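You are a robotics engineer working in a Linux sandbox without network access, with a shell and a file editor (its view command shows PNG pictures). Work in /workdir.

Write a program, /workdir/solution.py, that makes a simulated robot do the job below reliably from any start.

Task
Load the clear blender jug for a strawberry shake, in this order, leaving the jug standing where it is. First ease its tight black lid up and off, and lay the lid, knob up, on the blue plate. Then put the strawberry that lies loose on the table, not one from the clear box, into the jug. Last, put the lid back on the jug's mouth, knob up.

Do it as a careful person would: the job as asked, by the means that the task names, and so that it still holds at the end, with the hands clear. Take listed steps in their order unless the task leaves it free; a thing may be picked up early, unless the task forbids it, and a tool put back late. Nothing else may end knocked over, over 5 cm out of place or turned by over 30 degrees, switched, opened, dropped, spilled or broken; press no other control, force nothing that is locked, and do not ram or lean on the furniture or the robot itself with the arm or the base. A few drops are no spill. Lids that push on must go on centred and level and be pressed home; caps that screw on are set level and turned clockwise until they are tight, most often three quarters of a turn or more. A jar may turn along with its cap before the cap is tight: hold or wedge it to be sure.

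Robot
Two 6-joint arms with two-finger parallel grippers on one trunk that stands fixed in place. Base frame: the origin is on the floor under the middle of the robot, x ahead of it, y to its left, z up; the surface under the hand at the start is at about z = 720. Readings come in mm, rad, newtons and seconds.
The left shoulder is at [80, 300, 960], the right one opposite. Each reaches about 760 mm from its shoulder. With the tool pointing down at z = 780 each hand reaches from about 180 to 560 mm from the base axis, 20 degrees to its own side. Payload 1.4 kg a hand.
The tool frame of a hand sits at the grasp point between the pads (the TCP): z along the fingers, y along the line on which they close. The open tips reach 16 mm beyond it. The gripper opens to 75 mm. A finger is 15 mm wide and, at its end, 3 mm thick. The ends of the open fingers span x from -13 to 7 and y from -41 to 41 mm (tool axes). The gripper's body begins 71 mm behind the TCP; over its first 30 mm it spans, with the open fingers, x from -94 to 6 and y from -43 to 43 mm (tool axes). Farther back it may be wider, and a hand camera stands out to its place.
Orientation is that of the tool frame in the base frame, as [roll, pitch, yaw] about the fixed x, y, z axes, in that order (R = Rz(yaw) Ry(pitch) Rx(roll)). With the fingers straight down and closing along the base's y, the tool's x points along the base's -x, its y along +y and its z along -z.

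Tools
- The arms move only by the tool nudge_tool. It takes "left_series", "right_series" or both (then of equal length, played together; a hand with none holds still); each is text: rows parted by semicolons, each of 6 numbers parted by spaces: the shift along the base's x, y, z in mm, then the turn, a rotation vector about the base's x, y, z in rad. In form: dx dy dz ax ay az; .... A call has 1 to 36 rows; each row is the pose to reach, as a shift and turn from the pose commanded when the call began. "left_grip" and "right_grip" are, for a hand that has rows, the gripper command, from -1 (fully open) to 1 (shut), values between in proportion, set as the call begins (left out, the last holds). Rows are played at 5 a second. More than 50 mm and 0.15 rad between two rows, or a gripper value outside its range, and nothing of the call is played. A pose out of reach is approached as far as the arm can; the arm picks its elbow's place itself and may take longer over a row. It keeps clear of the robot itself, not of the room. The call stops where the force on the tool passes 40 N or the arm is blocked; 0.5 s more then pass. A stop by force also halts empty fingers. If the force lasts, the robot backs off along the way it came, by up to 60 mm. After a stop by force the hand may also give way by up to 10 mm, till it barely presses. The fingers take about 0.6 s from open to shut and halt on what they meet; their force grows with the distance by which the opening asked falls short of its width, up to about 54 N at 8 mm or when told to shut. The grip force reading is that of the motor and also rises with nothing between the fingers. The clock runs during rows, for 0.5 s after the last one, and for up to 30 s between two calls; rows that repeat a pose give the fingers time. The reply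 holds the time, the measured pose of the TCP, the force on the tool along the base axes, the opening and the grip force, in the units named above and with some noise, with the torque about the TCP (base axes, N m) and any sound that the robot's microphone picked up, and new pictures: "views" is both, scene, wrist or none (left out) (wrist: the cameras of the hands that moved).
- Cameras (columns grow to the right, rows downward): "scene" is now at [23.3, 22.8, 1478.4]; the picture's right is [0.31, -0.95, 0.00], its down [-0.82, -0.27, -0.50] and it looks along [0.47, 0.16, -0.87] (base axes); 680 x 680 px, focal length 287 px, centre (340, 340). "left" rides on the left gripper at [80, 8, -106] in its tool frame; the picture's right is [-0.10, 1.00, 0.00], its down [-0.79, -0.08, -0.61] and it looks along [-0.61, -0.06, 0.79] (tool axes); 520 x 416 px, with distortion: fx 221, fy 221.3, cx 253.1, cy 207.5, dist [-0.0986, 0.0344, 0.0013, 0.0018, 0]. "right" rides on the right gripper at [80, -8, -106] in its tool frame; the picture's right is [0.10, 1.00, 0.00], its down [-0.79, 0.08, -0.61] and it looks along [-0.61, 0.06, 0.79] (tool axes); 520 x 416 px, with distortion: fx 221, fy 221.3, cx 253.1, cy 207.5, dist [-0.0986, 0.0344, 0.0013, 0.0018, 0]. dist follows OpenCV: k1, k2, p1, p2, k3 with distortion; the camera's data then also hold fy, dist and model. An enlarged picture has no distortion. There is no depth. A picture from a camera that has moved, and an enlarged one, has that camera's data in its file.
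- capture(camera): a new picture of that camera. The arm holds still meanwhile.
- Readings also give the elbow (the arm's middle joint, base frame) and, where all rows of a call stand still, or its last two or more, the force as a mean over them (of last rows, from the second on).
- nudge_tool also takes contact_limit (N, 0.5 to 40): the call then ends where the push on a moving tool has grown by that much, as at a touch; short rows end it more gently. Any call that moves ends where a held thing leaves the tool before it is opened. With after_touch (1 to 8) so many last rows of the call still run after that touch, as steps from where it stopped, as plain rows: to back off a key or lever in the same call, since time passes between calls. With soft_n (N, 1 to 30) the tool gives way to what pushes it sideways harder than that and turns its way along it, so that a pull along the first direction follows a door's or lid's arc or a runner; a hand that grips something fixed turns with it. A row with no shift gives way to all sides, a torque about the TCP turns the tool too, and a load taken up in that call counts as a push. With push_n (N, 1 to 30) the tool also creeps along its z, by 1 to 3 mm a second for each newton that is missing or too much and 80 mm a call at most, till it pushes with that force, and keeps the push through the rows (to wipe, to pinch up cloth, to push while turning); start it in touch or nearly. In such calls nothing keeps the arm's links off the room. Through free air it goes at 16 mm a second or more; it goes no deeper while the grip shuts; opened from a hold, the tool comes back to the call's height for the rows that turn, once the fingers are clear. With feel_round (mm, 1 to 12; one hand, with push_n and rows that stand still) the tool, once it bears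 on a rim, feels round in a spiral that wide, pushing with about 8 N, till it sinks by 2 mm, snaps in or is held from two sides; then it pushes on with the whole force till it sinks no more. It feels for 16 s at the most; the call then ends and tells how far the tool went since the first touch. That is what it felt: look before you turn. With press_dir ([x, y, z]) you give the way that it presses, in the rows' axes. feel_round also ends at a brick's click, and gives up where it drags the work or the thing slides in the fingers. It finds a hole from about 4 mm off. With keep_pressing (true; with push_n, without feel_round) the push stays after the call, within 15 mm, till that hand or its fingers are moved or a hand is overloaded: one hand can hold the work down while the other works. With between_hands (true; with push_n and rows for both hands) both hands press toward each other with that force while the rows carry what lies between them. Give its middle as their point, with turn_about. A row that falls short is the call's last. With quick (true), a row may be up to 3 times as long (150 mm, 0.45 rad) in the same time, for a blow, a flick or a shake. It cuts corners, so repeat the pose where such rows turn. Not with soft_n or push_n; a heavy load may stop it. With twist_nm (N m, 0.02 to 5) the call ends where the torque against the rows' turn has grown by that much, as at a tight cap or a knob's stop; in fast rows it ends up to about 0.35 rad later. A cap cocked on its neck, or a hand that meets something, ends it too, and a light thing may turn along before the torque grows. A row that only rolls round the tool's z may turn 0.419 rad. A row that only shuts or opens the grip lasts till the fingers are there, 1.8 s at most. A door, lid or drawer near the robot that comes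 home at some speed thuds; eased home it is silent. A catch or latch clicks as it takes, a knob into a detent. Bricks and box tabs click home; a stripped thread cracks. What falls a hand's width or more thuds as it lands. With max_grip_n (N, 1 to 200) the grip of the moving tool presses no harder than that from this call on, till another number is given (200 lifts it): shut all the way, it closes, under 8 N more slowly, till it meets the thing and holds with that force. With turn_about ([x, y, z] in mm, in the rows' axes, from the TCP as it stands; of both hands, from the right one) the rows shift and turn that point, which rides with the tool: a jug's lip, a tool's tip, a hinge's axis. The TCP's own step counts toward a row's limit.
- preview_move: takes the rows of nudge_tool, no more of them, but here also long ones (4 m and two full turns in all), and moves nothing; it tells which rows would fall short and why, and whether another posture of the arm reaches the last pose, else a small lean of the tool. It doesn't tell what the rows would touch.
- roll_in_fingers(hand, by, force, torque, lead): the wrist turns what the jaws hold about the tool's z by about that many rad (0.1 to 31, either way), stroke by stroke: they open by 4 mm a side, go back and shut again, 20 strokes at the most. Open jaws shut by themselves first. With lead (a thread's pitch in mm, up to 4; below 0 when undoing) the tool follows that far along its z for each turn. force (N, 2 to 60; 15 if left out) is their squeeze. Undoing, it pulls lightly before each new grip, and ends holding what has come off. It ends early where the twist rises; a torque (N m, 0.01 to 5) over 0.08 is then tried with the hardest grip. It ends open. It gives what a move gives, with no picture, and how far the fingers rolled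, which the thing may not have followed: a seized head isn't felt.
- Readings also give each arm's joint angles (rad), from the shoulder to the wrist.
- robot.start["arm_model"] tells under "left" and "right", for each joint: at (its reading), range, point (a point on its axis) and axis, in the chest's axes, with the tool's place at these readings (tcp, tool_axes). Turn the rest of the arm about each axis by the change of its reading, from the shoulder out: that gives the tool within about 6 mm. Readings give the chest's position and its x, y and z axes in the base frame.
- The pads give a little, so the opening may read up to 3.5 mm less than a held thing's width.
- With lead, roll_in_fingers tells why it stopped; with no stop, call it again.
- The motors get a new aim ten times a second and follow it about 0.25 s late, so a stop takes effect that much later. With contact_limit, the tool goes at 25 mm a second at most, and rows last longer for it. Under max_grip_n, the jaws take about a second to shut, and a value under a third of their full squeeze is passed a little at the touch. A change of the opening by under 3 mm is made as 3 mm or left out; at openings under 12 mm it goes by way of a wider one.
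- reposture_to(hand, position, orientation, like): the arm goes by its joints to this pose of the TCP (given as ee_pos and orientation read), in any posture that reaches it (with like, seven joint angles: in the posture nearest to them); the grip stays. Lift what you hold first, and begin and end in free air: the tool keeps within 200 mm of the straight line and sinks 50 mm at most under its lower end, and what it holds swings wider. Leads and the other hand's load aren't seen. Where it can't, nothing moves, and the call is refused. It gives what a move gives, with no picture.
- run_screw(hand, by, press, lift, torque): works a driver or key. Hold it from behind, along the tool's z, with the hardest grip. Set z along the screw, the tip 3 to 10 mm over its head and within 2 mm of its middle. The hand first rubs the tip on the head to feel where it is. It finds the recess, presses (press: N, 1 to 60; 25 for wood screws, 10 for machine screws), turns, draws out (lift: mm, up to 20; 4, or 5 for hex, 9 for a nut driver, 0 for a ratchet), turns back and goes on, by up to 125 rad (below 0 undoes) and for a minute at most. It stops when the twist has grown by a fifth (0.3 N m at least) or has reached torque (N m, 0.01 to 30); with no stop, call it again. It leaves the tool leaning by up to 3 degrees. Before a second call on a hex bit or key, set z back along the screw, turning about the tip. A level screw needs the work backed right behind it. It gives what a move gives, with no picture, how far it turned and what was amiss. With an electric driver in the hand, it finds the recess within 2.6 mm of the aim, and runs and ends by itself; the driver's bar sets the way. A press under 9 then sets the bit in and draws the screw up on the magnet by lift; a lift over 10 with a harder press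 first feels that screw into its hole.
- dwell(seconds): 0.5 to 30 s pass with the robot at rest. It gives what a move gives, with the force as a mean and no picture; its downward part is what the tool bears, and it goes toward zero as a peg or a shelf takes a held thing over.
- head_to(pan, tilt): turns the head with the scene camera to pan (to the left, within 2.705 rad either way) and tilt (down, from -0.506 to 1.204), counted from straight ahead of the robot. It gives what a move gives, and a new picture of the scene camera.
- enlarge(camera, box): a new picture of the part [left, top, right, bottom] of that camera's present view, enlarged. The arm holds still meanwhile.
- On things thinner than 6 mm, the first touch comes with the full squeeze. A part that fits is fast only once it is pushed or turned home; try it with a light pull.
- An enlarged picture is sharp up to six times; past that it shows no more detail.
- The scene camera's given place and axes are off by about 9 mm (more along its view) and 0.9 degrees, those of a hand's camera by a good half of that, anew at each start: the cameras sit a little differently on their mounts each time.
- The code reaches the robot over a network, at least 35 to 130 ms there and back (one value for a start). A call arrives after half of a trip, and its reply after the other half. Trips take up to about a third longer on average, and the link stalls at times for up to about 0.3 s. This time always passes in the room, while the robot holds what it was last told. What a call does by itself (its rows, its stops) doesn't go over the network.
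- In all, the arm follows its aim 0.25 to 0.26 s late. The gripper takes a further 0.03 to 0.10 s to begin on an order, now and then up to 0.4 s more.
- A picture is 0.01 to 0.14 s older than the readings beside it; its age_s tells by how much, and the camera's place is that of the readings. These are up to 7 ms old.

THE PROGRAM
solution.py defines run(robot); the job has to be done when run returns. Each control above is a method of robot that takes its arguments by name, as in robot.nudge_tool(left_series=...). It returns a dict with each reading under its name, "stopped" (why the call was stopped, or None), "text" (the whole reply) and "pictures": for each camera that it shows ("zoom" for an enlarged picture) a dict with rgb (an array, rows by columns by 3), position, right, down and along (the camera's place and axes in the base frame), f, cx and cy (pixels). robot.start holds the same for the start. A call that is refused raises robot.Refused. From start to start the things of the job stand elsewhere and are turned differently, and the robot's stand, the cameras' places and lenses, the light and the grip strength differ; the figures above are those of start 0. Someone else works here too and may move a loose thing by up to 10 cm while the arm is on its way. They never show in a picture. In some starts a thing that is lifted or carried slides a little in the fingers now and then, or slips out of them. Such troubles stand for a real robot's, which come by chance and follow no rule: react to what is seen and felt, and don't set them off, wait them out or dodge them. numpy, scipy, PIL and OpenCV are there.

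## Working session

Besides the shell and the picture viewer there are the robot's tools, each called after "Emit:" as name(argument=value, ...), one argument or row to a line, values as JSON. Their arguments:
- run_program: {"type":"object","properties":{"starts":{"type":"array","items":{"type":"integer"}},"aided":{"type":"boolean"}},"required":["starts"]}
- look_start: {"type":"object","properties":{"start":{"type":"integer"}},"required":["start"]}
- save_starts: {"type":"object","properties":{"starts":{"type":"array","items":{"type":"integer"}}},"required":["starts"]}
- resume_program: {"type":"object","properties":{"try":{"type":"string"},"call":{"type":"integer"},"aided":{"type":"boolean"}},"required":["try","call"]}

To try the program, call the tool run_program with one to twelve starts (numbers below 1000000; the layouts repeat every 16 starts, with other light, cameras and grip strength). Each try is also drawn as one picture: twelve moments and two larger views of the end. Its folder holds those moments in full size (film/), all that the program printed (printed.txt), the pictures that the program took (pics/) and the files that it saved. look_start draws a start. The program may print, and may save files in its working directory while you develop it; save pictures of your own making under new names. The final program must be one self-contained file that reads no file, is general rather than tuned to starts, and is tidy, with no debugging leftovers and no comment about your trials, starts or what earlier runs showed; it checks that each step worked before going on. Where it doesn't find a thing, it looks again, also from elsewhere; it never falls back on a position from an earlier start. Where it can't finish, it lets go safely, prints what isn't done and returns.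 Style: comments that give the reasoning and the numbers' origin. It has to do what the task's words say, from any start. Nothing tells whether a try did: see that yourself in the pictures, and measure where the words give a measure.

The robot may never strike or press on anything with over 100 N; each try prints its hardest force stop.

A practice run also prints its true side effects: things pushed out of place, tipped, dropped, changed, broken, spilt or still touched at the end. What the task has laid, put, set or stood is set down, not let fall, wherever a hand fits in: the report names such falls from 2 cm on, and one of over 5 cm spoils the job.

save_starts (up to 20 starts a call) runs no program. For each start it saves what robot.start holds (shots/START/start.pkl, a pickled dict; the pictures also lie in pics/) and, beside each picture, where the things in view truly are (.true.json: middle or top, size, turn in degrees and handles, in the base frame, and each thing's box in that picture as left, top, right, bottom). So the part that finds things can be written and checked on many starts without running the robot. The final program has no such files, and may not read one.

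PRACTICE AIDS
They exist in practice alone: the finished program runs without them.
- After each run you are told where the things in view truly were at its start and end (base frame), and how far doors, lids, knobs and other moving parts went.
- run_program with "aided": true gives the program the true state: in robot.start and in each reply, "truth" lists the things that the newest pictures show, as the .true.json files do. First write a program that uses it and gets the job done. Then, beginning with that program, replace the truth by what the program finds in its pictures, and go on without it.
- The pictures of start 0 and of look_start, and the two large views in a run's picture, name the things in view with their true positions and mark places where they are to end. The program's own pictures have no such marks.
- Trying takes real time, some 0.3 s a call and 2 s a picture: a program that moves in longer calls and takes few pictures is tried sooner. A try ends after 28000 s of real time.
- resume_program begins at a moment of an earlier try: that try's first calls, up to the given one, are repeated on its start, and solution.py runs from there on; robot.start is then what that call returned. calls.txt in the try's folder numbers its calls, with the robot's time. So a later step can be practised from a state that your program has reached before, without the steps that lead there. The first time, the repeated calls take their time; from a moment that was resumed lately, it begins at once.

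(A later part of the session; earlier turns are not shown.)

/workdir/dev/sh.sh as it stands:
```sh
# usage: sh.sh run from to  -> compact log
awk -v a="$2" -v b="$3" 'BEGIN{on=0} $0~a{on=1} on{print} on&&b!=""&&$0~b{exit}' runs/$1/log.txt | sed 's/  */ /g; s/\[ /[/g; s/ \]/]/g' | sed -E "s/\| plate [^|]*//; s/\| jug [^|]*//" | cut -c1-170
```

View /workdir/dev/m.png

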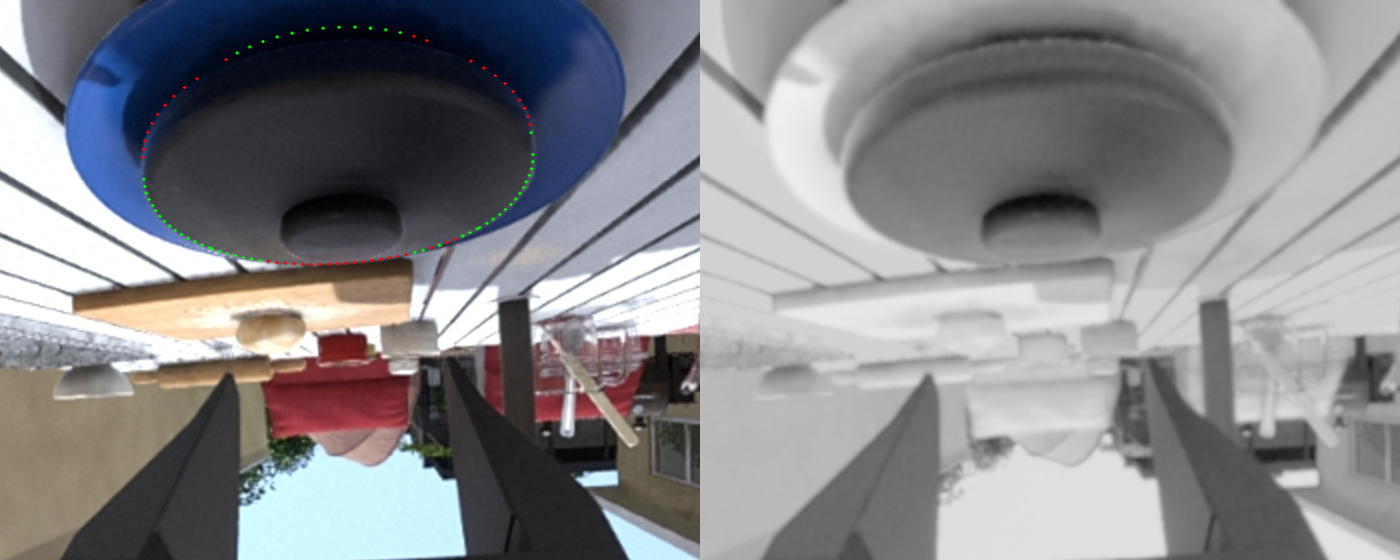

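```bash
cd /workdir; for s in 16 19 20 22; do echo == $s; sh dev/sh.sh 016_start$s "^seat" "" | grep -B1 "^held\|^near\|^end" | grep -v "^--\|^foot" | sed 's/| strawberry.*//; s/capture left//' | awk '{printf "%s%s", $0, (NR%2? " ":"\n")}' | awk 'NR==3||NR==4||NR==5{print} {a[NR]=$0} END{print a[NR-2];print a[NR-1];print a[NR]}' | cut -c1-150;  grep "^lower" runs/016_start$s/log.txt | tail -11 | sed 's/lower//; s/  */ /g' | tr '\n' ';'; echo; done; sh dev/sh.sh 016_start20 "^lower.*9.00" "^end" | head -6
```

```text
== 16
 #30  | lid [430, 31, 932] t0 y-164  near [426.7 23.3 937.7] [-0.1 -0.5] 0.75 miss [-0.3 -1.1 -0.2]
 #32  | lid [430, 31, 932] t0 y-164  held [426.5 23.1 937.6] [-0.1 -0.5] 0.80 slid [-0.2 -0.2 -0.1] [0. -0.]
 #42  | lid [387, 364, 810] t4 y-144  held [382.7 371.9 809.9] [-0.2 -0.4] 0.80 slid [-0.3 -0.3 -0.4] [0.1 0.4]
 #104  | lid [432, 36, 992] t1 y-164  held [429.4 30.1 997.6] [0.6 -1.2] 0.79 slid [-0.3 0.5 0.8] [-0.1 -0.5]
 #106  | lid [430, 30, 969] t0 y-164  held [426.8 23.1 974.9] [0.2 -0.2] 0.79 slid [0.2 0.1 -0.1] [0. 0.1]
end [1.6 -2.9 -0.3] [0. -0.1] 
 [ 0.3 0.4 10. ] [0.1 0.2] 0.00; [-1.5 -0.4 4.8] [0.1 0.1] 0.00; [ 0.3 -0.3 2.2] [-0.1 -0.1] 0.00; [ 1.1 -2. 0.4] [-0.3 -0.7] 0.00; [ 1.4 -1.5 0.4] [-0.4 -0.8] 0.00; [ 0.9 -1.3 -0.3] [-0.3 -0.5] 1.50; [ 0.9 -1.2 -0.8] [-0.3 -0.5] 3.00; [ 0.4 -1.2 -1.3] [-0.3 -0.4] 4.50; [ 0.2 -1.6 -2.2] [-0.4 -0.3] 6.00; [ 0.6 -1.8 -2.7] [-0.1 -0. ] 7.50; [ 0.8 -2.3 -3.7] [-0. 0.3] 9.00;
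== 19
 #30  | lid [489, -50, 932] t0 y-171  near [488.6 -46.1 923.8] [-0.1 0.1] 0.80 miss [-0. -1. -0.5]
 #32  | lid [489, -50, 932] t0 y-171  held [488.5 -46.5 923.7] [-0. 0.2] 0.78 slid [-0.1 -0.4 -0.1] [0. 0.1]
 #42  | lid [399, 173, 804] t0 y-153  held [398.1 174.9 792.3] [-0. 0.3] 0.85 slid [-0. -0.6 0.] [-0.1 0.1]
 #106  | lid [489, -47, 993] t1 y-171  held [488.9 -43.4 984.6] [-0.6 -0.9] 0.78 slid [0.1 0.2 0.] [-0. -0.2]
 #108  | lid [489, -51, 967] t0 y-172  held [488.1 -47. 958.6] [-0.1 0.1] 0.79 slid [-0.6 0.3 0.3] [0.1 0.1]
end [2.2 -3.3 -0.2] [0.1 -0.] 
 [ 0.8 -0.5 17.7] [ 0. -0.3] 0.00; [-0.8 0.6 10.9] [0.2 0.1] 0.00; [ 0.4 -0.5 7.5] [ 0. -0.1] 0.00; [-0.4 0.2 1.3] [0.2 0.1] 0.00; [ 2.5 -2.6 0.8] [-0.5 -0.6] 0.00; [ 2.7 -2.5 0.4] [-0.7 -0.7] 1.50; [ 1.7 -2.9 -0.7] [-0.8 -0.5] 3.00; [ 2.7 -2. -1.1] [-0.8 -0.4] 4.50; [ 2.4 -2. -1.9] [-0.7 -0.4] 6.00; [ 2.2 -2.7 -2.5] [-0.6 -0.3] 7.50; [ 2.5 -2.8 -2.8] [-0.4 -0.1] 9.00;
== 20
 #30  | lid [479, -52, 932] t0 y179  near [476.8 -57.8 928.7] [-0.4 0.4] 0.94 miss [-0.5 -0.6 -1.3]
 #32  | lid [478, -53, 932] t0 y179  held [476.3 -58.8 928.8] [-0.4 0.4] 0.93 slid [-0.5 -1. 0.1] [-0. -0.]
 #42  | lid [438, 136, 805] t1 y-165  held [438.7 133.5 798.8] [-0.5 -0.8] 0.89 slid [-0.3 -0.1 0.1] [-0.2 -0.1]
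 #108  | lid [479, -52, 997] t1 y180  held [476.8 -57. 993.3] [-0.8 -0.9] 0.94 slid [-0.6 -0. 0.5] [0.2 -0.2]
 #110  | lid [478, -54, 968] t0 y179  held [475.8 -59.2 964.5] [-0.2 0.] 0.95 slid [0.2 0.4 -0.3] [-0.1 0.]
end [-0.9 -3.6 0.2] [0. 0.] 
 [-0.3 -0.1 14.8] [ 0.2 -0.1] 0.00; [ 0.8 0. 11.2] [ 0.1 -0.2] 0.00; [-0.3 0.5 3.8] [0.1 0.1] 0.00; [ 0.3 -0.6 1.8] [-0.3 -0.1] 0.00; [ 0.6 -1.7 0.6] [-0.4 -0.2] 0.00; [ 0.2 -2.1 -0.1] [-0.4 -0.2] 1.50; [ 0.5 -1.5 -0.7] [-0.5 -0. ] 3.00; [-0.4 -2.1 -1.8] [-0.4 0.1] 4.50; [-0.5 -2.1 -2.2] [-0.4 0.1] 6.00; [-0.6 -2.1 -3.2] [-0.3 0.3] 7.50; [ 0.4 -2.1 -3.6] [-0. 0.6] 9.00;
== 22
 #30  | lid [414, -43, 932] t0 y-27  near [413.8 -43.1 923.2] [0.2 -0.3] 0.87 miss [-0.5 -0.3 -0.9]
 #32  | lid [414, -43, 932] t0 y-28  held [413.6 -43.2 923.3] [0.2 -0.2] 0.89 slid [-0.2 -0.1 0.1] [0.1 0.]
 #43  | lid [442, 328, 801] t1 y21  held [443.2 328.7 790.6] [-0. -0.3] 0.89 slid [0.4 -0.8 0.2] [0.1 -0.]
 #107  | lid [416, -38, 994] t1 y-27  held [416.8 -37.7 985.4] [0.7 0.8] 0.90 slid [0.9 -0.1 0.1] [1.7 2.]
 #109  | lid [412, -44, 965] t1 y-28  held [412.1 -44.7 956.6] [0.4 0.6] 0.92 slid [-0.5 0.2 0.] [0.1 0.]
end [0.8 -2.7 -0.4] [-0. -0.1] 
 [ 0.6 -0.5 12.1] [-0.1 -0.3] 0.00; [-0.5 -0.2 6.4] [-0.2 -0.4] 0.00; [ 1.1 -0.8 6.6] [-0.3 -0.5] 0.00; [1. 0.7 1.3] [-0.2 -0.2] 0.00; [ 0.5 -0.5 0.6] [-0.3 -0.3] 0.00; [ 0.4 -0.2 0.3] [-0.1 -0.3] 1.50; [ 0.7 0.3 -0.6] [-0. -0.3] 3.00; [ 0.4 -0.2 -1.1] [ 0.2 -0.3] 4.50; [ 0.8 0.2 -1.3] [ 0.2 -0.2] 6.00; [ 0.6 0.3 -2.2] [ 0.2 -0.1] 7.50; [ 0.2 -0.4 -2.4] [ 0.4 -0. ] 9.00;
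lower [0.4 -2.1 -3.6] [-0. 0.6] 9.00
left t 147.50 pos [472.6 -57.3 961.1] by [22.7 -20.1 55.8] f [-5.7 5.9 -0.7] w 49.50 
left t 149.10 pos [472. -55.4 957.6] by [0. 0. 0.] f [-1.3 2. 1.2] w 74.70 
left t 150.30 pos [468.2 -51.9 1003.] by [-0.7 1. 59.5] f [2.4 -1.3 -0.9] w 74.70 
left t 151.10 pos [470.5 -53.9 1011.3] by [3.1 -2.5 14.1] f [-5.1 6.3 -3.7] w 74.70 
left t 154.30 pos [260.4 398.8 1022.2] by [-210.5 453.9 3.7] f [-1.8 -2. -4.] w 74.70 
```

```bash
cd /workdir && ls dev && wc -l dev/*.py && cat dev/vis.py
```

```text
base.py
build.sh
ed.py
exp1.py
grips.py
m.png
m0.png
m1.png
m2.png
m3.png
main.py
mont.py
old
sh.sh
t.py
t2.py
t3.py
tail.py
util.py
vis.py
   94 dev/base.py
    9 dev/ed.py
   16 dev/exp1.py
   12 dev/grips.py
  755 dev/main.py
   10 dev/mont.py
   20 dev/t.py
   42 dev/t2.py
   11 dev/t3.py
   34 dev/tail.py
   13 dev/util.py
  350 dev/vis.py
 1366 total
"""Load the blender jug: lid onto the plate, strawberry into the jug, lid back on.

The head camera finds the things and checks the result of each step. Its picture and the
arms' readings disagree by a centimetre or two, so the hand cameras guide every grasp, and
each arm first looks at the seated lid to learn where the jug's mouth is in its own readings.
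All things are located by fitting the outline of a body of revolution to a picture.
Units are mm, rad and N; poses are in the base frame.
"""
from itertools import product

import cv2
import numpy as np
from scipy.spatial.transform import Rotation

UP = np.array([0.0, 0.0, 1.0])


def turn(vector):
    return Rotation.from_rotvec(vector).as_matrix()


def turn_of(matrix):
    return Rotation.from_matrix(matrix).as_rotvec()


def unit(vector):
    return np.asarray(vector, float) / np.linalg.norm(vector, axis=-1, keepdims=True)


def level_direction(angle):
    return np.stack([np.cos(angle), np.sin(angle), 0 * angle], -1)


def apart(a, b):
    """The horizontal distance between two places."""
    return np.hypot(a[0] - b[0], a[1] - b[1])


def revolve(profile, count=90):
    """Points of a body of revolution about z, from (radius, height) pairs."""
    around = level_direction(np.linspace(0, 2 * np.pi, count, endpoint=False))
    return np.vstack([radius * around + height * UP for radius, height in profile])


def grid(x, y, step, heights=(0,)):
    return np.array([[a, b, c] for a in np.arange(-x, x + 1, step)
                     for b in np.arange(-y, y + 1, step) for c in heights], float)


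def block(low, high):
    """Points that fill a box, at most 12 mm apart."""
    ticks = [np.linspace(a, b, int(np.ceil((b - a) / 12)) + 1) for a, b in zip(low, high)]
    return np.stack(np.meshgrid(*ticks), -1).reshape(-1, 3)


# ---------------------------------------------------------------------------------------
# Shapes. The table's height is given; the things' sizes are measured from their pictures.

TABLE = 720.0
JUG_HEIGHT = 205.0
MOUTH = TABLE + JUG_HEIGHT
WALL_RADIUS = 66.5   # middle of the jug's 3 mm wall
FOOT_RADIUS = 51.0   # the dark ring that the jug stands on
# Centre line of the 18 mm handle, from the middle of the mouth, when it points along x.
HANDLE = np.array([[r, 0, -depth] for r, depth in [
    (76, 28), (86, 28), (96, 29), (105, 37), (108, 50), (107, 65),
    (106, 80), (105, 95), (103, 108), (95, 119), (84, 122), (74, 122)]], float)
HANDLE_RADIUS = 9.0

# The lid's origin is the middle of the face that rests on the jug's rim. It is split into
# convex parts: top, knob and the skirt that goes into the mouth (with 3 mm of play).
# A lid pose is (x, y, z, lean about x, lean about y).
LID = [revolve([(73.5, 0.4), (73.5, 8.2), (72.3, 10.3), (70.6, 11.2), (24, 16)]),
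       revolve([(24.6, 16), (24.6, 21.9), (22.9, 24.6), (18, 25.2)], 30),
       revolve([(62, 0), (62, -12.5)])]
KNOB_FOOT = 16.0      # the knob is only 9 mm tall, so the fingertips go right down to its foot
LID_ON_PLATE = 19.0   # the skirt's depth plus the thickness of the plate's floor
PLATE = [revolve([(99, 17), (99, 20)])]

# The strawberry is a blunt cone along x with its origin in the widest ring, near the leaves.
# A strawberry pose is (x, y, z, yaw, pitch).
BERRY = [revolve([(3, -36), (7, -34), (12, -28), (15.6, -21), (19.3, -13), (21.4, -7), (22.3, -3),
                  (22.3, 1), (21.8, 5), (20.3, 9), (14, 12)], 24)[:, [2, 0, 1]]]
BERRY_RADIUS = 22.0
BERRY_AREA = 1500.0   # of its outline, in mm^2
BERRY_IN_JUG = 57.0   # height of its middle over the table when it lies on the jug's floor

# The middle and the half sizes of the part of the table that the arms can work on.
WORK_MIDDLE = np.array([520.0, 0.0, 0.0])
WORK_HALF = (280, 600)


def lid_rotation(pose):
    return turn([pose[3], pose[4], 0.0])


def berry_rotation(pose):
    return turn(pose[3] * UP) @ turn([0.0, pose[4], 0.0])


# ---------------------------------------------------------------------------------------
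# Seeing

class View:
    """One picture with its camera; shift corrects the camera's place."""

    def __init__(self, picture, shift=(0, 0, 0)):
        self.rgb = np.asarray(picture["rgb"])
        self.size = np.array(self.rgb.shape[1::-1])
        self.eye = np.asarray(picture["position"], float) + shift
        self.axes = Rotation.from_matrix([picture["right"], picture["down"], picture["along"]]).as_matrix()
        self.f = np.array([picture["f"], picture.get("fy") or picture["f"]], float)
        self.centre = np.array([picture["cx"], picture["cy"]], float)
        self.dist = np.zeros(5) if picture.get("dist") is None else np.asarray(picture["dist"], float)

    def pixel(self, points):
        local = (np.asarray(points, float) - self.eye) @ self.axes.T
        depth = np.maximum(local[..., 2], 1.0)
        x, y = local[..., 0] / depth, local[..., 1] / depth
        k1, k2, p1, p2, k3 = self.dist
        r2 = x * x + y * y
        gain = 1 + r2 * (k1 + r2 * (k2 + r2 * k3))
        bent = np.stack([x * gain + 2 * p1 * x * y + p2 * (r2 + 2 * x * x),
                         y * gain + p1 * (r2 + 2 * y * y) + 2 * p2 * x * y], -1)
        return bent * self.f + self.centre

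    def ray(self, pixels):
        flat = (np.reshape(pixels, (-1, 1, 2)) - self.centre) / self.f
        xy = cv2.undistortPoints(flat, np.eye(3), self.dist).reshape(np.shape(pixels))
        return unit(np.concatenate([xy, np.ones_like(xy[..., :1])], -1) @ self.axes)

    def on_plane(self, pixels, z):
        ray = self.ray(pixels)
        return self.eye + ray * (z - self.eye[2]) / np.minimum(ray[..., 2:], -1e-6)

    def pixel_area(self, point):
        """How many mm^2 a pixel covers at that point, square to the line of sight."""
        a, b, c = self.ray(self.pixel(point) + np.array([[0, 0], [1, 0], [0, 1]]))
        return np.linalg.norm(np.cross(b - a, c - a)) * np.sum((point - self.eye) ** 2)

    def shows(self, pixels):
        return np.all((pixels >= 2) & (pixels < self.size - 3), -1)

    # The colour measures are ratios, so that exposure and shadows hardly change them.
    # The 20 grey levels added to each divisor keep the grain of dark pixels from counting.

    def channels(self):
        return cv2.GaussianBlur(self.rgb.astype(np.float32), (0, 0), 0.7).transpose(2, 0, 1)

    def lightness(self):
        """Low on black things; higher on anything that is brighter or has a colour."""
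        rgb = self.channels() + 20
        return np.log(rgb.max(0)) + 1 - rgb.min(0) / rgb.max(0)

    def blueness(self):
        r, _, b = self.channels()
        return (b - r) / (b + 20)

    def redness(self):
        r, g, b = self.channels()
        return (r - np.maximum(g, b)) / (r + 20)

    def blackness(self):
        """1 on dark pixels without colour, falling to 0 on bright or coloured ones."""
        colour = np.maximum(self.blueness(), self.redness())
        return np.clip((150 - self.channels().max(0)) / 60, 0, 1) * np.clip((0.4 - colour) / 0.15, 0, 1)


def sample(image, pixels):
    """The image's values at these pixels, in batches that cv2.remap can take."""
    where = np.asarray(pixels, np.float32).reshape(-1, pixels.shape[-2], 2)
    values = [cv2.remap(image, where[i:i + 30000], None, cv2.INTER_LINEAR, borderMode=cv2.BORDER_REPLICATE)
              for i in range(0, len(where), 30000)]
    return np.vstack(values).reshape(pixels.shape[:-1])


def edge_offsets(image, pixels, normals, reach):
    """For each outline point: how far out along its normal the image steps up, and by how much.

    A step has to be sharp and to last for 6 pixels, which rules out thin highlights.
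    """
    n = 12
    steps = np.arange(-reach - 6.5, reach + 6.6, 0.5)
    side = normals[:, ::-1] * [1, -1]
    lines = pixels[:, None] + normals[:, None] * steps[:, None]
    profile = sum(sample(image, lines + side[:, None] * k) for k in (-1, 0, 1)) / 3
    window = np.lib.stride_tricks.sliding_window_view(profile, 2 * n + 1, axis=1)
    sharp = window[..., n + 2] - window[..., n - 2]
    lasting = window[..., n + 3:].min(-1) - np.median(window[..., :n - 1], -1)
    steps = steps[n:-n]
    merit = np.sqrt(np.maximum(sharp, 0) * np.maximum(lasting, 0)) * (1 - 0.5 * (steps / reach) ** 2)
    best = 1 + np.argmax(merit[:, 1:-1], 1)
    each = np.arange(len(best))
    a, b, c = (sharp[each, best + k] for k in (-1, 0, 1))
    between = np.clip((a - c) / np.minimum(2 * (a - 2 * b + c), -1e-6), -1, 1)
    return steps[best] + 0.5 * between, np.minimum(b, lasting[each, best])


def fit_edges(view, image, outline, start, spread, reaches):
    """Moves a model's outline onto the image's edges by robust least squares.

    outline(values) gives a function that places the outline's points, and their normals in
    the picture. spread is how far each value is expected from start; reaches is the search
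    range in pixels of each round. Returns the values and the share of the outline that lies
    on an edge, which is the measure of whether the thing is really there.
    """
    start, spread = np.asarray(start, float), np.asarray(spread, float)
    values = start.copy()
    for reach in reaches:
        place, normals = outline(values)
        pixels = view.pixel(place(values))
        offsets, rise = edge_offsets(image, pixels, normals, reach)
        trust = np.clip(rise / 0.1 - 1, 0, 1) * view.shows(pixels)   # steps under 0.1 are grain
        slopes = 100 * np.stack([np.sum((view.pixel(place(values + d)) - pixels) * normals, 1)
                                 for d in np.diag(spread / 100)], 1)
        step = np.zeros(len(values))
        for width in (reach, reach / 2, reach / 3, max(reach / 4, 0.7)):
            weighted = slopes.T * trust / (1 + ((offsets - slopes @ step) / width) ** 2) ** 2
            step = np.linalg.solve(weighted @ slopes + np.eye(len(values)),
                                   weighted @ offsets + (start - values) / spread)
        values += step * spread
    on_edge = (np.abs(offsets - slopes @ step) < 1.2) & (trust > 0.3)
    LOG_OUTLINE(pixels, on_edge)
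    return values, on_edge.mean()


def outward_normals(curve, tangents):
    normals = unit(tangents)[:, ::-1] * [1, -1]
    return normals * np.sign(np.sum(normals * (curve - curve.mean(0))))


def silhouette(view, points):
    """Which points of a convex body form its outline, and the outline's normals."""
    pixels = view.pixel(points)
    index = cv2.convexHull(pixels.astype(np.float32), returnPoints=False).ravel()
    hull = pixels[index]
    return index, outward_normals(hull, np.roll(hull, -1, 0) - np.roll(hull, 1, 0))


def fit_body(view, image, parts, rotation, start, spread, reach):
    """Fits a body made of convex parts that is lower in the image than its surroundings."""
    def outline(values):
        placed = [part @ rotation(values).T + values[:3] for part in parts]
        found = [silhouette(view, points) for points in placed]
        hulls = [view.pixel(points[index]).astype(np.float32) for points, (index, _) in zip(placed, found)]
        free = np.array([all(cv2.pointPolygonTest(other, p.tolist(), True) < -1.5
                             for other in hulls if other is not hull) for hull in hulls for p in hull])
        points = np.vstack([part[index] for part, (index, _) in zip(parts, found)])[free]
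        return (lambda v: points @ rotation(v).T + v[:3]), np.vstack([n for _, n in found])[free]

    reach = max(4, int(reach * view.f[0] / np.linalg.norm(start[:3] - view.eye)))
    reaches = (reach, max(4, reach * 2 // 3), max(4, reach // 2), 4, 3, 3, 2)
    return fit_edges(view, image, outline, start, spread, reaches)


def seek_body(view, image, inside, parts, rotation, guess, shifts, spread, band):
    """Tries a body at all shifts from the guessed pose and refines the four best.

    A place scores where the image rises across the outline (sampled band mm to either side)
    and has the right colour, told by inside, within it.
    """
    soft = cv2.GaussianBlur(image, (0, 0), max(0.6, 0.25 * band * view.f[0] / np.linalg.norm(guess[:3] - view.eye)))
    body = parts[0] @ rotation(guess).T
    index, _ = silhouette(view, body + guess[:3])
    rim = body[index][np.linspace(0, len(index) - 1, 40).astype(int)]
    spokes = rim - rim.mean(0)
    places = guess[:3] + shifts[:, None] + rim
    inner, outer = view.pixel(places - band * unit(spokes)), view.pixel(places + band * unit(spokes))
    rise = np.clip((sample(soft, outer) - sample(soft, inner)) / 0.4, 0, 1)
    core = sample(inside, view.pixel((places - 0.4 * spokes)[:, ::2])).mean(1)
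    score = np.where(view.shows(outer), rise * sample(inside, inner), 0.2).mean(1) * (0.5 + 0.5 * core)
    fits = []
    for _ in range(min(4, len(shifts))):
        best = shifts[np.argmax(score)]
        score[np.linalg.norm(shifts - best, axis=1) < 1.5 * band] = -1
        fits.append(fit_body(view, image, parts, rotation, guess + np.r_[best, 0, 0], spread, 1.6 * band))
    return max(fits, key=lambda fit: fit[1])


HERE = np.zeros((1, 3))             # no shifts: the guess is only refined
FREE = (10, 10, 10, 0.08, 0.08)     # spread of a disc whose height and lean are open
FLAT = (10, 10, 0.1, 0.001, 0.001)  # and of one that lies level at a known height


def fit_lid(view, guess, shifts, spread=FREE):
    return seek_body(view, view.lightness(), view.blackness(), LID, lid_rotation, guess, shifts, spread, band=5)


def fit_plate(view, guess, shifts):
    blue = view.blueness()   # about 0.6 on the plate; at most 0.25 on white in bluish light
    pose, match = seek_body(view, -blue, np.clip((blue - 0.25) / 0.15, 0, 1), PLATE, lid_rotation,
                            np.r_[guess, 0, 0], shifts, FLAT, band=8)
    return pose[:3], match


def fit_berry(view, guess, shifts, spread):
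    # Redness is 0.65 on a strawberry and at most 0.25 on wood. It is capped because it
    # fades on the glossy flanks, which would pass for the outline.
    red = np.minimum(view.redness(), 0.45)
    return seek_body(view, -red, np.clip((red - 0.25) / 0.15, 0, 1), BERRY, berry_rotation,
                     guess, shifts, (spread, spread, spread, 0.4, 0.1), band=5)


def fit_foot(view, guess, across):
    """Fits the near arc of the jug's foot, the one edge of the jug not seen through glass."""
    image = view.lightness()
    toward = view.eye - guess
    arc = level_direction(np.arctan2(toward[1], toward[0]) + np.radians(np.linspace(-80, 80, 50)))
    places = guess + grid(across, across, 2)
    soft = cv2.GaussianBlur(image, (0, 0), 1.5)
    on_foot = view.pixel(places[:, None] + FOOT_RADIUS * arc + 9 * UP)
    on_table = view.pixel(places[:, None] + (FOOT_RADIUS + 5) * arc)
    rise = np.clip((sample(soft, on_table) - sample(soft, on_foot)) / 0.4, 0, 1)
    start = places[np.argmax((rise * sample(view.blackness(), on_foot)).mean(1))]

    def place(values):
        return FOOT_RADIUS * arc + np.r_[values, guess[2]]

    def outline(values):
        pixels = view.pixel(place(values))
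        return place, outward_normals(pixels, np.gradient(pixels, axis=0))

    values, match = fit_edges(view, image, outline, start[:2], (5, 5), (6, 4, 3, 2))
    return np.r_[values, guess[2]], match


def fit_handle(view, mouth):
    """The handle's centre line: of all ways it could point, the darkest. Needs the lid off."""
    image = cv2.GaussianBlur(view.lightness(), (0, 0), 5)
    lines = np.array([HANDLE @ turn(yaw * UP).T for yaw in np.radians(np.arange(0, 360, 3))])
    return lines[np.argmin(sample(image, view.pixel(mouth + lines)).mean(1))]


def red_spots(view, z):
    """The red patches of a picture, as places at height z with their areas in strawberries."""
    red = (view.redness() > 0.33).astype(np.uint8)   # about half of a strawberry's redness
    _, _, stats, middles = cv2.connectedComponentsWithStats(red)
    spots = []
    for pixels, middle in zip(stats[1:, cv2.CC_STAT_AREA], middles[1:]):
        place = view.on_plane(middle, z)
        if pixels >= 12 and np.all(np.abs(place - WORK_MIDDLE)[:2] < WORK_HALF):
            spots.append((place, pixels * view.pixel_area(place) / BERRY_AREA))
    return spots


def lone_berries(view, z):
    """Places of red patches of one strawberry's size. Those in the box have red neighbours."""
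    spots = red_spots(view, z)
    return [place for place, size in spots if 0.4 < size < 1.7
            and sum(area for other, area in spots if apart(other, place) < 70) < 1.9]
```

```bash
cd /workdir && sed -n 1,420p dev/main.py
```

```text
# ---------------------------------------------------------------------------------------
# Moving

class Setback(Exception):
    """A step didn't work this time; it is begun again from a fresh look."""


class OutOfReach(Setback):
    """No plan was found; the next try may stretch the arms further."""


# Corners of the fully open finger on the +y side that the hand camera sees in outline, and
# the middle of the fingertips' lower corners (tool frame).
FINGER = np.array([[-35.3, 37.5, -29.9], [-3.2, 37.5, 14.6], [8.8, 38.8, 17.0],
                   [7.4, 45.1, -11.2], [8.2, 60.7, -51.2]])
TIP = np.array([8.0, 0.0, 16.5])
OPEN = 75.0
# Stiffness of the joints in N m/rad, from the way the hand sags under a load.
STIFFNESS = np.array([80, 80, 80, 10, 10, 10])
# The elbow's range for planning. It is straight at 0.24 rad, and near there the soft arm
# overshoots by centimetres and goes on swinging. Folded further than the upper end, the
# arm refuses poses although the joint has range left.
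ELBOW = (0.85, 2.72)
ELBOW_AT_NEED = 0.55
HIGH = MOUTH + 65  # with the TCP this high, the hand and a held strawberry pass over the jug


def hand_rotation(heading, tilt):
    """Fingers down, then raised by tilt toward heading; the camera is on the lower side."""
    return turn(heading * UP) @ turn([0, -tilt, 0]) @ np.diag([-1.0, 1.0, -1.0])


def hand_points(opening):
    """Points that fill the fingers, gripper, wrist, camera and its stalk (tool frame)."""
    half = opening / 2
    finger = np.vstack([block((-10, half, 0), (9, half + 5, 17)), block((-25, half, -15), (9, half + 10, -6)),
                        block((-40, half, -35), (9, half + 17, -25)), block((-55, half, -71), (9, half + 24, -45))])
    return np.vstack([finger, finger * [1, -1, 1], block((-94, -45, -170), (6, 45, -71)),
                      block((-120, -45, -250), (0, 45, -170)), block((6, -15, -120), (60, 15, -96)),
                      block((60, -28, -126), (100, 28, -86))])


class Arm:
    """One arm with its hand camera.

    The joints are soft and stick, so every move is reckoned from the measured pose and not
    from the commanded one: whatever sag there is then stays compensated.
    """

    def __init__(self, robot, side):
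        self.robot, self.side = robot, side
        self.sign = 1 if side == "left" else -1
        model = robot.start["arm_model"][side]
        chest, axes = np.array(robot.start["chest position"]), np.array(robot.start["chest axes"])
        self.used = [i for i, (low, high) in enumerate(model["range"]) if high > low]
        self.home = np.array(model["at"])[self.used]
        self.limits = np.array(model["range"])[self.used] + [0.08, -0.08]
        self.limits[2] = ELBOW
        self.pivots = np.array(model["point"])[self.used] @ axes + chest
        self.hinges = unit(np.array(model["axis"])[self.used] @ axes)
        self.home_pos = np.array(model["tcp"]) @ axes + chest
        self.home_rot = Rotation.from_matrix((np.array(model["tool_axes"]) @ axes).T).as_matrix()
        self.bend = np.eye(3)             # from the tool's read orientation to its true one
        self.camera_shift = np.zeros(3)   # from the camera's given place to its true one
        self.offset = np.zeros(3)         # from the head camera's coordinates to this arm's, at the jug
        self.way_in = []                  # poses above the work by which the hand has come
        self.held_width = None            # the opening on what it holds; None when empty
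        self.taken_at = None              # way_in and pose of the last grasp
        self.read(robot.start)

    def read(self, reply):
        self.pos = np.array(reply[self.side + "_ee_pos"], float)
        self.read_rot = Rotation.from_euler("xyz", reply[self.side + "_orientation"]).as_matrix()
        self.width = reply[self.side + "_gripper_width"]
        self.joints = np.array(reply[self.side + "_joint angles"])[self.used]

    @property
    def rot(self):
        return self.read_rot @ self.bend

    def forward(self, joints):
        """The tool's position, orientation and Jacobian at these joint angles."""
        rot, shift, pivots, hinges = np.eye(3), np.zeros(3), [], []
        for hinge, pivot, angle in zip(self.hinges, self.pivots, joints - self.home):
            pivots.append(rot @ pivot + shift)
            hinges.append(rot @ hinge)
            step = turn(hinge * angle)
            shift, rot = rot @ (pivot - step @ pivot) + shift, rot @ step
        pos = rot @ self.home_pos + shift
        return pos, rot @ self.home_rot, np.c_[np.cross(hinges, pos - np.array(pivots)), hinges].T

    def reaches(self, pos, rot):
        """Damped least squares within the joints' ranges; a radian counts as 200 mm."""
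        joints, scale = self.home.copy(), np.array([1, 1, 1, 200, 200, 200.0])
        for _ in range(40):
            at, facing, slopes = self.forward(joints)
            miss = np.r_[pos - at, turn_of(rot @ self.bend.T @ facing.T)] * scale
            if np.linalg.norm(miss) < 0.5:
                return True
            slopes = slopes * scale[:, None]
            step = np.linalg.solve(slopes.T @ slopes + 25 * np.eye(6), slopes.T @ miss)
            joints = np.clip(joints + step * min(1, 0.3 / np.abs(step).max()), *self.limits.T)
        return False

    def heading_to(self, point):
        return np.arctan2(point[1] - self.pivots[0][1], point[0] - self.pivots[0][0])

    def shift(self, by=(0, 0, 0), twist=(0, 0, 0), step=30.0, hold=0, opening=None, **options):
        """One straight move in rows of step mm and 0.11 rad, with hold more rows to settle."""
        total = np.r_[by, twist].astype(float)
        count = min(36 - hold, int(np.ceil(max(np.linalg.norm(by) / step, np.linalg.norm(twist) / 0.11, 1))))
        rows = [total * min(1, (i + 1) / count) for i in range(count + hold)]
        options[self.side + "_series"] = "; ".join(" ".join("%.4f" % v for v in row) for row in rows)
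        if opening is not None:
            options[self.side + "_grip"] = float(np.clip(1 - 2 * opening / OPEN, -1, 1))
        reply = self.robot.nudge_tool(**options)
        self.read(reply)
        LOG(self.side, 't', reply['t'], 'pos', self.pos, 'by', total[:3], 'f', np.array(reply[self.side + '_wrist_force']), 'w', self.width, reply['stopped'] or '')
        # The pads give by up to 3.5 mm; fingers that have shut twice as far have lost their hold.
        if self.held_width and (self.width < self.held_width - 7 or "left the tool" in str(reply["stopped"])):
            self.held_width = None
            raise Setback("it slipped out of the %s hand" % self.side)
        if reply["stopped"]:
            raise Setback("the %s arm was stopped: %s" % (self.side, reply["stopped"]))

    def trim(self, pos, rot, **options):
        self.shift(pos - self.pos, turn_of(rot @ self.rot.T), **options)

    def go(self, pos, rot, **options):
        """Goes to a pose in free air. The joints' friction leaves it 5 to 12 mm off, rarely 25."""
        for _ in range(3):
            self.trim(pos, rot, **options)
            if np.linalg.norm(self.pos - pos) < 12:
                return
        if np.linalg.norm(self.pos - pos) > 25:
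            raise Setback("the %s hand doesn't get to its place" % self.side)

    def enter(self, *poses, **options):
        """Goes through poses above the work and keeps them as the way out."""
        self.leave()
        for pose in poses:
            self.go(*pose, **options)
            self.way_in.append(pose)

    def leave(self):
        while self.way_in:
            self.go(*self.way_in[-1], step=20)
            self.way_in.pop()

    def park(self, wide=False):
        """Out of the head camera's view of the table, and higher than anything on it."""
        self.leave()
        if self.pos[2] < HIGH - 40:
            self.trim(np.r_[self.pos[:2], HIGH], self.rot)
        x, y, heading = (150, 500, 1.0) if wide else (260, 400, 0.35)
        self.go(np.array([x, y * self.sign, HIGH + 25]), hand_rotation(heading * self.sign, 0.4),
                step=40, opening=OPEN)

    def press(self, point, force):
        """Adds so many newtons straight down on a held point.

        Each joint is wound up by what that force asks of it. Just aiming lower would bend
        the soft wrist and shove the light jug forward.
        """
        slopes = self.forward(self.joints)[2]
        load = -force * np.r_[UP, np.cross(point - self.pos, UP)]
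        move = slopes @ (slopes.T @ load / 1000 / STIFFNESS)
        self.shift(move[:3], move[3:], step=6)

    def grasp(self, force, widths):
        """Shuts the fingers and checks by the opening that they hold the thing as meant."""
        opening = self.width
        self.shift(opening=0, hold=3, max_grip_n=force)
        if not widths[0] < self.width < widths[1]:
            self.let_go(opening)
            raise Setback("the %s fingers found no proper hold" % self.side)
        self.held_width, self.taken_at = self.width, (list(self.way_in), (self.pos, self.rot))

    def let_go(self, opening=OPEN):
        self.held_width = None
        self.shift(opening=opening, hold=3)

    def view_of(self, picture):
        view = View(picture, self.read_rot @ self.camera_shift)
        correction = self.rot @ self.read_rot.T
        view.eye = self.pos + correction @ (view.eye - self.pos)
        view.axes = view.axes @ correction.T
        return view

    def look(self):
        return self.view_of(self.robot.capture(camera=self.side)["pictures"][self.side])

    def find_camera(self, view):
        """Learns how the camera sits on its mount from where it sees the fully open fingers."""
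        share = np.linspace(0, 1, 14)[:, None]
        edges = [(0, 1, share), (2, 3, np.linspace(0.15, 0.9, 6)[:, None]), (3, 4, share[1:])]
        points = np.vstack([FINGER[a] + (FINGER[b] - FINGER[a]) * t for a, b, t in edges])
        along = np.vstack([np.tile(unit(FINGER[b] - FINGER[a]), (len(t), 1)) for a, b, t in edges])
        points, along = np.vstack([points, points * [1, -1, 1]]), np.vstack([along, along * [-1, 1, -1]])

        def place(values):
            return self.pos + (points + values) @ self.rot.T

        def outline(values):
            return place, unit(view.pixel(place(values + along)) - view.pixel(place(values)))[:, ::-1] * [1, -1]

        values, match = fit_edges(view, view.lightness(), outline, np.zeros(3), (6, 6, 6), (18, 12, 8, 4, 3))
        LOG('camera', self.side, values, match)
        if match > 0.7:
            self.camera_shift = self.camera_shift - values
        return match > 0.7


# ---------------------------------------------------------------------------------------
# The job

ATTEMPTS = 7          # for each step
CLEAR_VIEW = 0.6      # share of its outline that must match for a thing in plain view
PART_VIEW = 0.35      # and for one that the hand half hides
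NEARBY = grid(9, 9, 3, (-8, -4, 0, 4, 8))   # where a lid is sought that has just been seen
BERRY_GRIP = 5.0      # N: soft food dents from 7 N on, and this holds ten times its weight
BERRY_OPENING = 70.0
PINCH = np.array([-3.0, 0.0, 2.0])   # middle of the pads' area near the tips (tool frame)


class Job:
    """Places kept here are in the head camera's coordinates; an arm adds its offset."""

    def __init__(self, robot):
        self.robot = robot
        self.left, self.right = self.arms = Arm(robot, "left"), Arm(robot, "right")
        self.head_shift = np.zeros(3)
        self.scene = View(robot.start["pictures"]["scene"])
        self.seat = None     # the lid's pose when it is on the jug
        self.foot = None
        self.handle = np.empty((0, 3))
        self.plate = None
        self.tilt = None     # of the left hand on the lid
        self.lid_in_hand = None

    # --- finding things

    def close_up(self, point, radius):
        """The head camera's view of so many mm around a point, enlarged six times at most."""
        scene = self.scene
        half = max(scene.size[0] / 12, radius * scene.f[0] / ((point - scene.eye) @ scene.axes[2]))
        middle = np.clip(scene.pixel(point), half, scene.size - half)
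        box = np.round(np.r_[middle - half, middle + half]).tolist()
        return View(self.robot.enlarge(camera="scene", box=box)["pictures"]["zoom"], self.head_shift)

    def jug_view(self):
        return self.close_up(self.seat[:3] - 80 * UP, 170)

    def overviews(self, by_hand=True):
        """Views of the table, each with a way to look closer, for as long as more are wanted:
        from the head, again with the free arms further aside, then from each free hand."""
        free = [arm for arm in self.arms if not arm.held_width]
        for wide in (False, True):
            for arm in free if wide else ():
                arm.park(wide=True)
            self.scene = View(self.robot.capture(camera="scene")["pictures"]["scene"], self.head_shift)
            yield self.scene, self.close_up
        for arm in free if by_hand else ():
            arm.go(np.array([300, 240 * arm.sign, HIGH + 40]), hand_rotation(-0.3 * arm.sign, 0.4), hold=1)
            view = arm.look()
            arm.park()
            yield view, lambda point, radius, view=view: view

    def find_lid(self, heights, by_hand=True):
        """Seeks the lid at each of these heights; its size in a close view tells the true one."""
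        for view, closer in self.overviews(by_hand):
            for height in heights:
                rough, _ = fit_lid(view, np.r_[WORK_MIDDLE + height * UP, 0, 0], grid(*WORK_HALF, 5), FLAT)
                close = closer(rough[:3], 150)
                # Down at the table it is first tried lying flat: its shadow would pull a free fit askew.
                lid, match = fit_lid(close, rough, HERE, FLAT)
                LOG('flat lid', rough[:3], lid, match)
                if height < MOUTH and match > 0.45:
                    return lid
                lid, match = fit_lid(close, rough, np.arange(-40, 41, 4)[:, None] * unit(rough[:3] - view.eye))
                LOG('find lid', lid, match)
                if match > CLEAR_VIEW:
                    return lid
        raise Setback("the lid isn't to be seen")

    def find_plate(self):
        for view, closer in self.overviews():
            rough, _ = fit_plate(view, WORK_MIDDLE + TABLE * UP, grid(*WORK_HALF, 8))
            plate, match = fit_plate(closer(rough, 150), rough, grid(16, 16, 8))
            LOG('find plate', rough, plate, match)
            if match > PART_VIEW:
                return plate
        raise Setback("the plate isn't to be seen")

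    def find_berry(self):
        """The loose strawberry's pose, or None if it lies in the jug."""
        for view, closer in self.overviews():
            if self.berry_in_jug():
                return None
            places = lone_berries(view, TABLE + BERRY_RADIUS)
            for place in sorted(places, key=lambda place: apart(place, self.right.pivots[0])):
                close = closer(place, 60)
                for spot in lone_berries(close, place[2]):
                    if apart(spot, place) < 20:
                        # The patch's middle lies 7 mm tipward of the widest ring.
                        fits = [fit_berry(close, np.r_[spot + 7 * level_direction(yaw), yaw, 0], HERE, 5)
                                for yaw in np.radians(np.arange(0, 360, 30))]
                        berry, match = max(fits, key=lambda fit: fit[1])
                        LOG('find berry', spot, berry, match)
                        if match > PART_VIEW:
                            return berry
        raise Setback("the loose strawberry isn't to be seen")

    def berry_in_jug(self):
        """Seen from the head, one on the table behind the jug seems 49 mm or more off its axis."""
        spots = [(place, size) for place, size in red_spots(self.jug_view(), TABLE + BERRY_IN_JUG)
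                 if apart(place, self.seat) < 65]
        places, sizes = [place for place, _ in spots], [size for _, size in spots]
        LOG('in jug', sum(sizes), np.average(places, 0, sizes) - self.seat[:3] if spots else '')
        return sum(sizes) > 0.2 and apart(np.average(places, 0, sizes), self.seat) < 40

    def follow_jug(self, view, across, least=0.0):
        """Takes in a shift of the jug that its foot shows, if it is least mm or more."""
        foot, match = fit_foot(view, self.foot, 0)
        if match < 0.7 * self.foot_match:
            foot, match = fit_foot(view, self.foot, across)
        LOG('foot', foot - self.foot, match, self.foot_match)
        if match >= 0.7 * self.foot_match and apart(foot, self.foot) >= least:
            self.seat[:3] += foot - self.foot
            self.foot = foot

    def survey(self):
        for arm in self.arms:
            found = arm.find_camera(arm.view_of(self.robot.start["pictures"][arm.side]))
            arm.park()
            if not found:
                arm.find_camera(arm.look())
        # The head camera's height is corrected so that the seated lid is at its known height.
        self.seat = self.find_lid([MOUTH], by_hand=False)
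        self.head_shift = self.head_shift + (MOUTH - self.seat[2]) * UP
        self.seat[2] = MOUTH
        self.plate = self.find_plate()
        self.foot, self.foot_match = fit_foot(self.jug_view(), self.seat[:3] - JUG_HEIGHT * UP, 6)
        LOG('seat', self.seat, 'foot', self.foot, self.foot_match)
        # From 45 degrees on, the fingertips have their whole width against the low knob.
        self.tilt = self.least_tilt(self.left, 45, 0)
        for arm in (self.right, self.left):
            self.gauge(arm)
        if not self.is_seated(self.find_lid([MOUTH], by_hand=False)):
            raise Setback("the jug has moved while the arms took its measure")

    def least_tilt(self, arm, lowest, short):
        """The hand's smallest tilt, from lowest degrees on, with which it gets well above the
        jug and to so many mm short of its axis."""
        heading = arm.heading_to(self.seat)
        for tilt in np.radians(np.arange(lowest, 70, 3)):
            if arm.reaches(self.seat[:3] + 100 * UP - short * level_direction(heading), hand_rotation(heading, tilt)):
                return tilt
        raise OutOfReach("the jug is out of the %s arm's reach" % arm.side)

    def look_at_lid(self, arm, lid, heading, tilt, short):
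        """Hovers 70 mm over the lid and a little short of it, where the hand camera shows all of it."""
        rot = hand_rotation(heading, tilt)
        hover = lid[:3] + 70 * UP - short * level_direction(heading) - rot @ TIP
        arm.enter((np.r_[hover[:2], MOUTH + 90], rot), opening=OPEN, hold=1)
        if arm.pos[2] > hover[2] + 30:
            arm.go(hover, rot, hold=1)
        lid, match = fit_lid(arm.look(), lid, grid(40, 40, 4, range(-25, 26, 5)))
        LOG('hover', lid, match)
        if match < CLEAR_VIEW:
            raise Setback("the lid isn't under the %s hand" % arm.side)
        return lid

    def gauge(self, arm):
        """The seated lid is level and at a known place, so it shows the errors of an arm's readings."""
        tilt = self.least_tilt(arm, 36, 60)
        lid = self.look_at_lid(arm, np.r_[self.seat[:3] + arm.offset, 0, 0], arm.heading_to(self.seat), tilt, 60)
        upright = lid_rotation(lid).T
        arm.bend = arm.read_rot.T @ upright @ arm.rot
        arm.offset = arm.pos + upright @ (lid[:3] - arm.pos) - self.seat[:3]
        LOG('gauge', arm.side, arm.offset, np.degrees(turn_of(arm.bend)), np.degrees(tilt))
        arm.park()

    def clearance(self, arm, points):
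        """The least distance of these points (the arm's coordinates) from the jug and its handle."""
        points = points - self.seat[:3] - arm.offset
        wall = np.hypot(np.hypot(points[:, 0], points[:, 1]) - WALL_RADIUS, np.maximum(points[:, 2], 0))
        handle = np.linalg.norm(points[:, None] - self.handle, axis=2) - HANDLE_RADIUS
        return min(wall.min() - 1.5, handle.min(initial=np.inf))

    def way_is_free(self, arm, poses, points, margin):
        """Whether the arm reaches these poses and keeps a margin from the jug between them."""
        for (start, start_rot), (end, end_rot) in zip(poses, poses[1:]):
            twist = turn_of(end_rot @ start_rot.T)
            for share in np.linspace(0, 1, 2 + int(np.linalg.norm(end - start) / 20)):
                placed = start + share * (end - start) + points @ (turn(share * twist) @ start_rot).T
                if self.clearance(arm, placed) < margin:
                    return False
        return all(arm.reaches(*pose) for pose in poses)

    # --- the lid (left hand)

    def lid_heading(self, place):
        """The hand comes from the shoulder's side, or slantwise where the arm can't fold enough."""
        arm = self.left
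        for slant in np.radians([0, -15, 15, -30, 30, -45, 45, -60, 60]):
            heading = arm.heading_to(place) + slant
            rot = hand_rotation(heading, self.tilt)
            grip = place[:3] + KNOB_FOOT * UP - rot @ TIP
            if self.way_is_free(arm, [(np.r_[grip[:2], MOUTH + 90], rot), (grip, rot)], hand_points(OPEN), 10):
                return heading
        raise OutOfReach("the left hand has no free way to the lid's place")

    def take_lid(self, lid):
        arm = self.left
        heading = self.lid_heading(lid[:3] + arm.offset)
        lid = self.look_at_lid(arm, lid + np.r_[arm.offset, 0, 0], heading, self.tilt, 25)
        for height in (40, 26) + (KNOB_FOOT,) * 5:
            rot = lid_rotation(lid) @ hand_rotation(heading, self.tilt)
```

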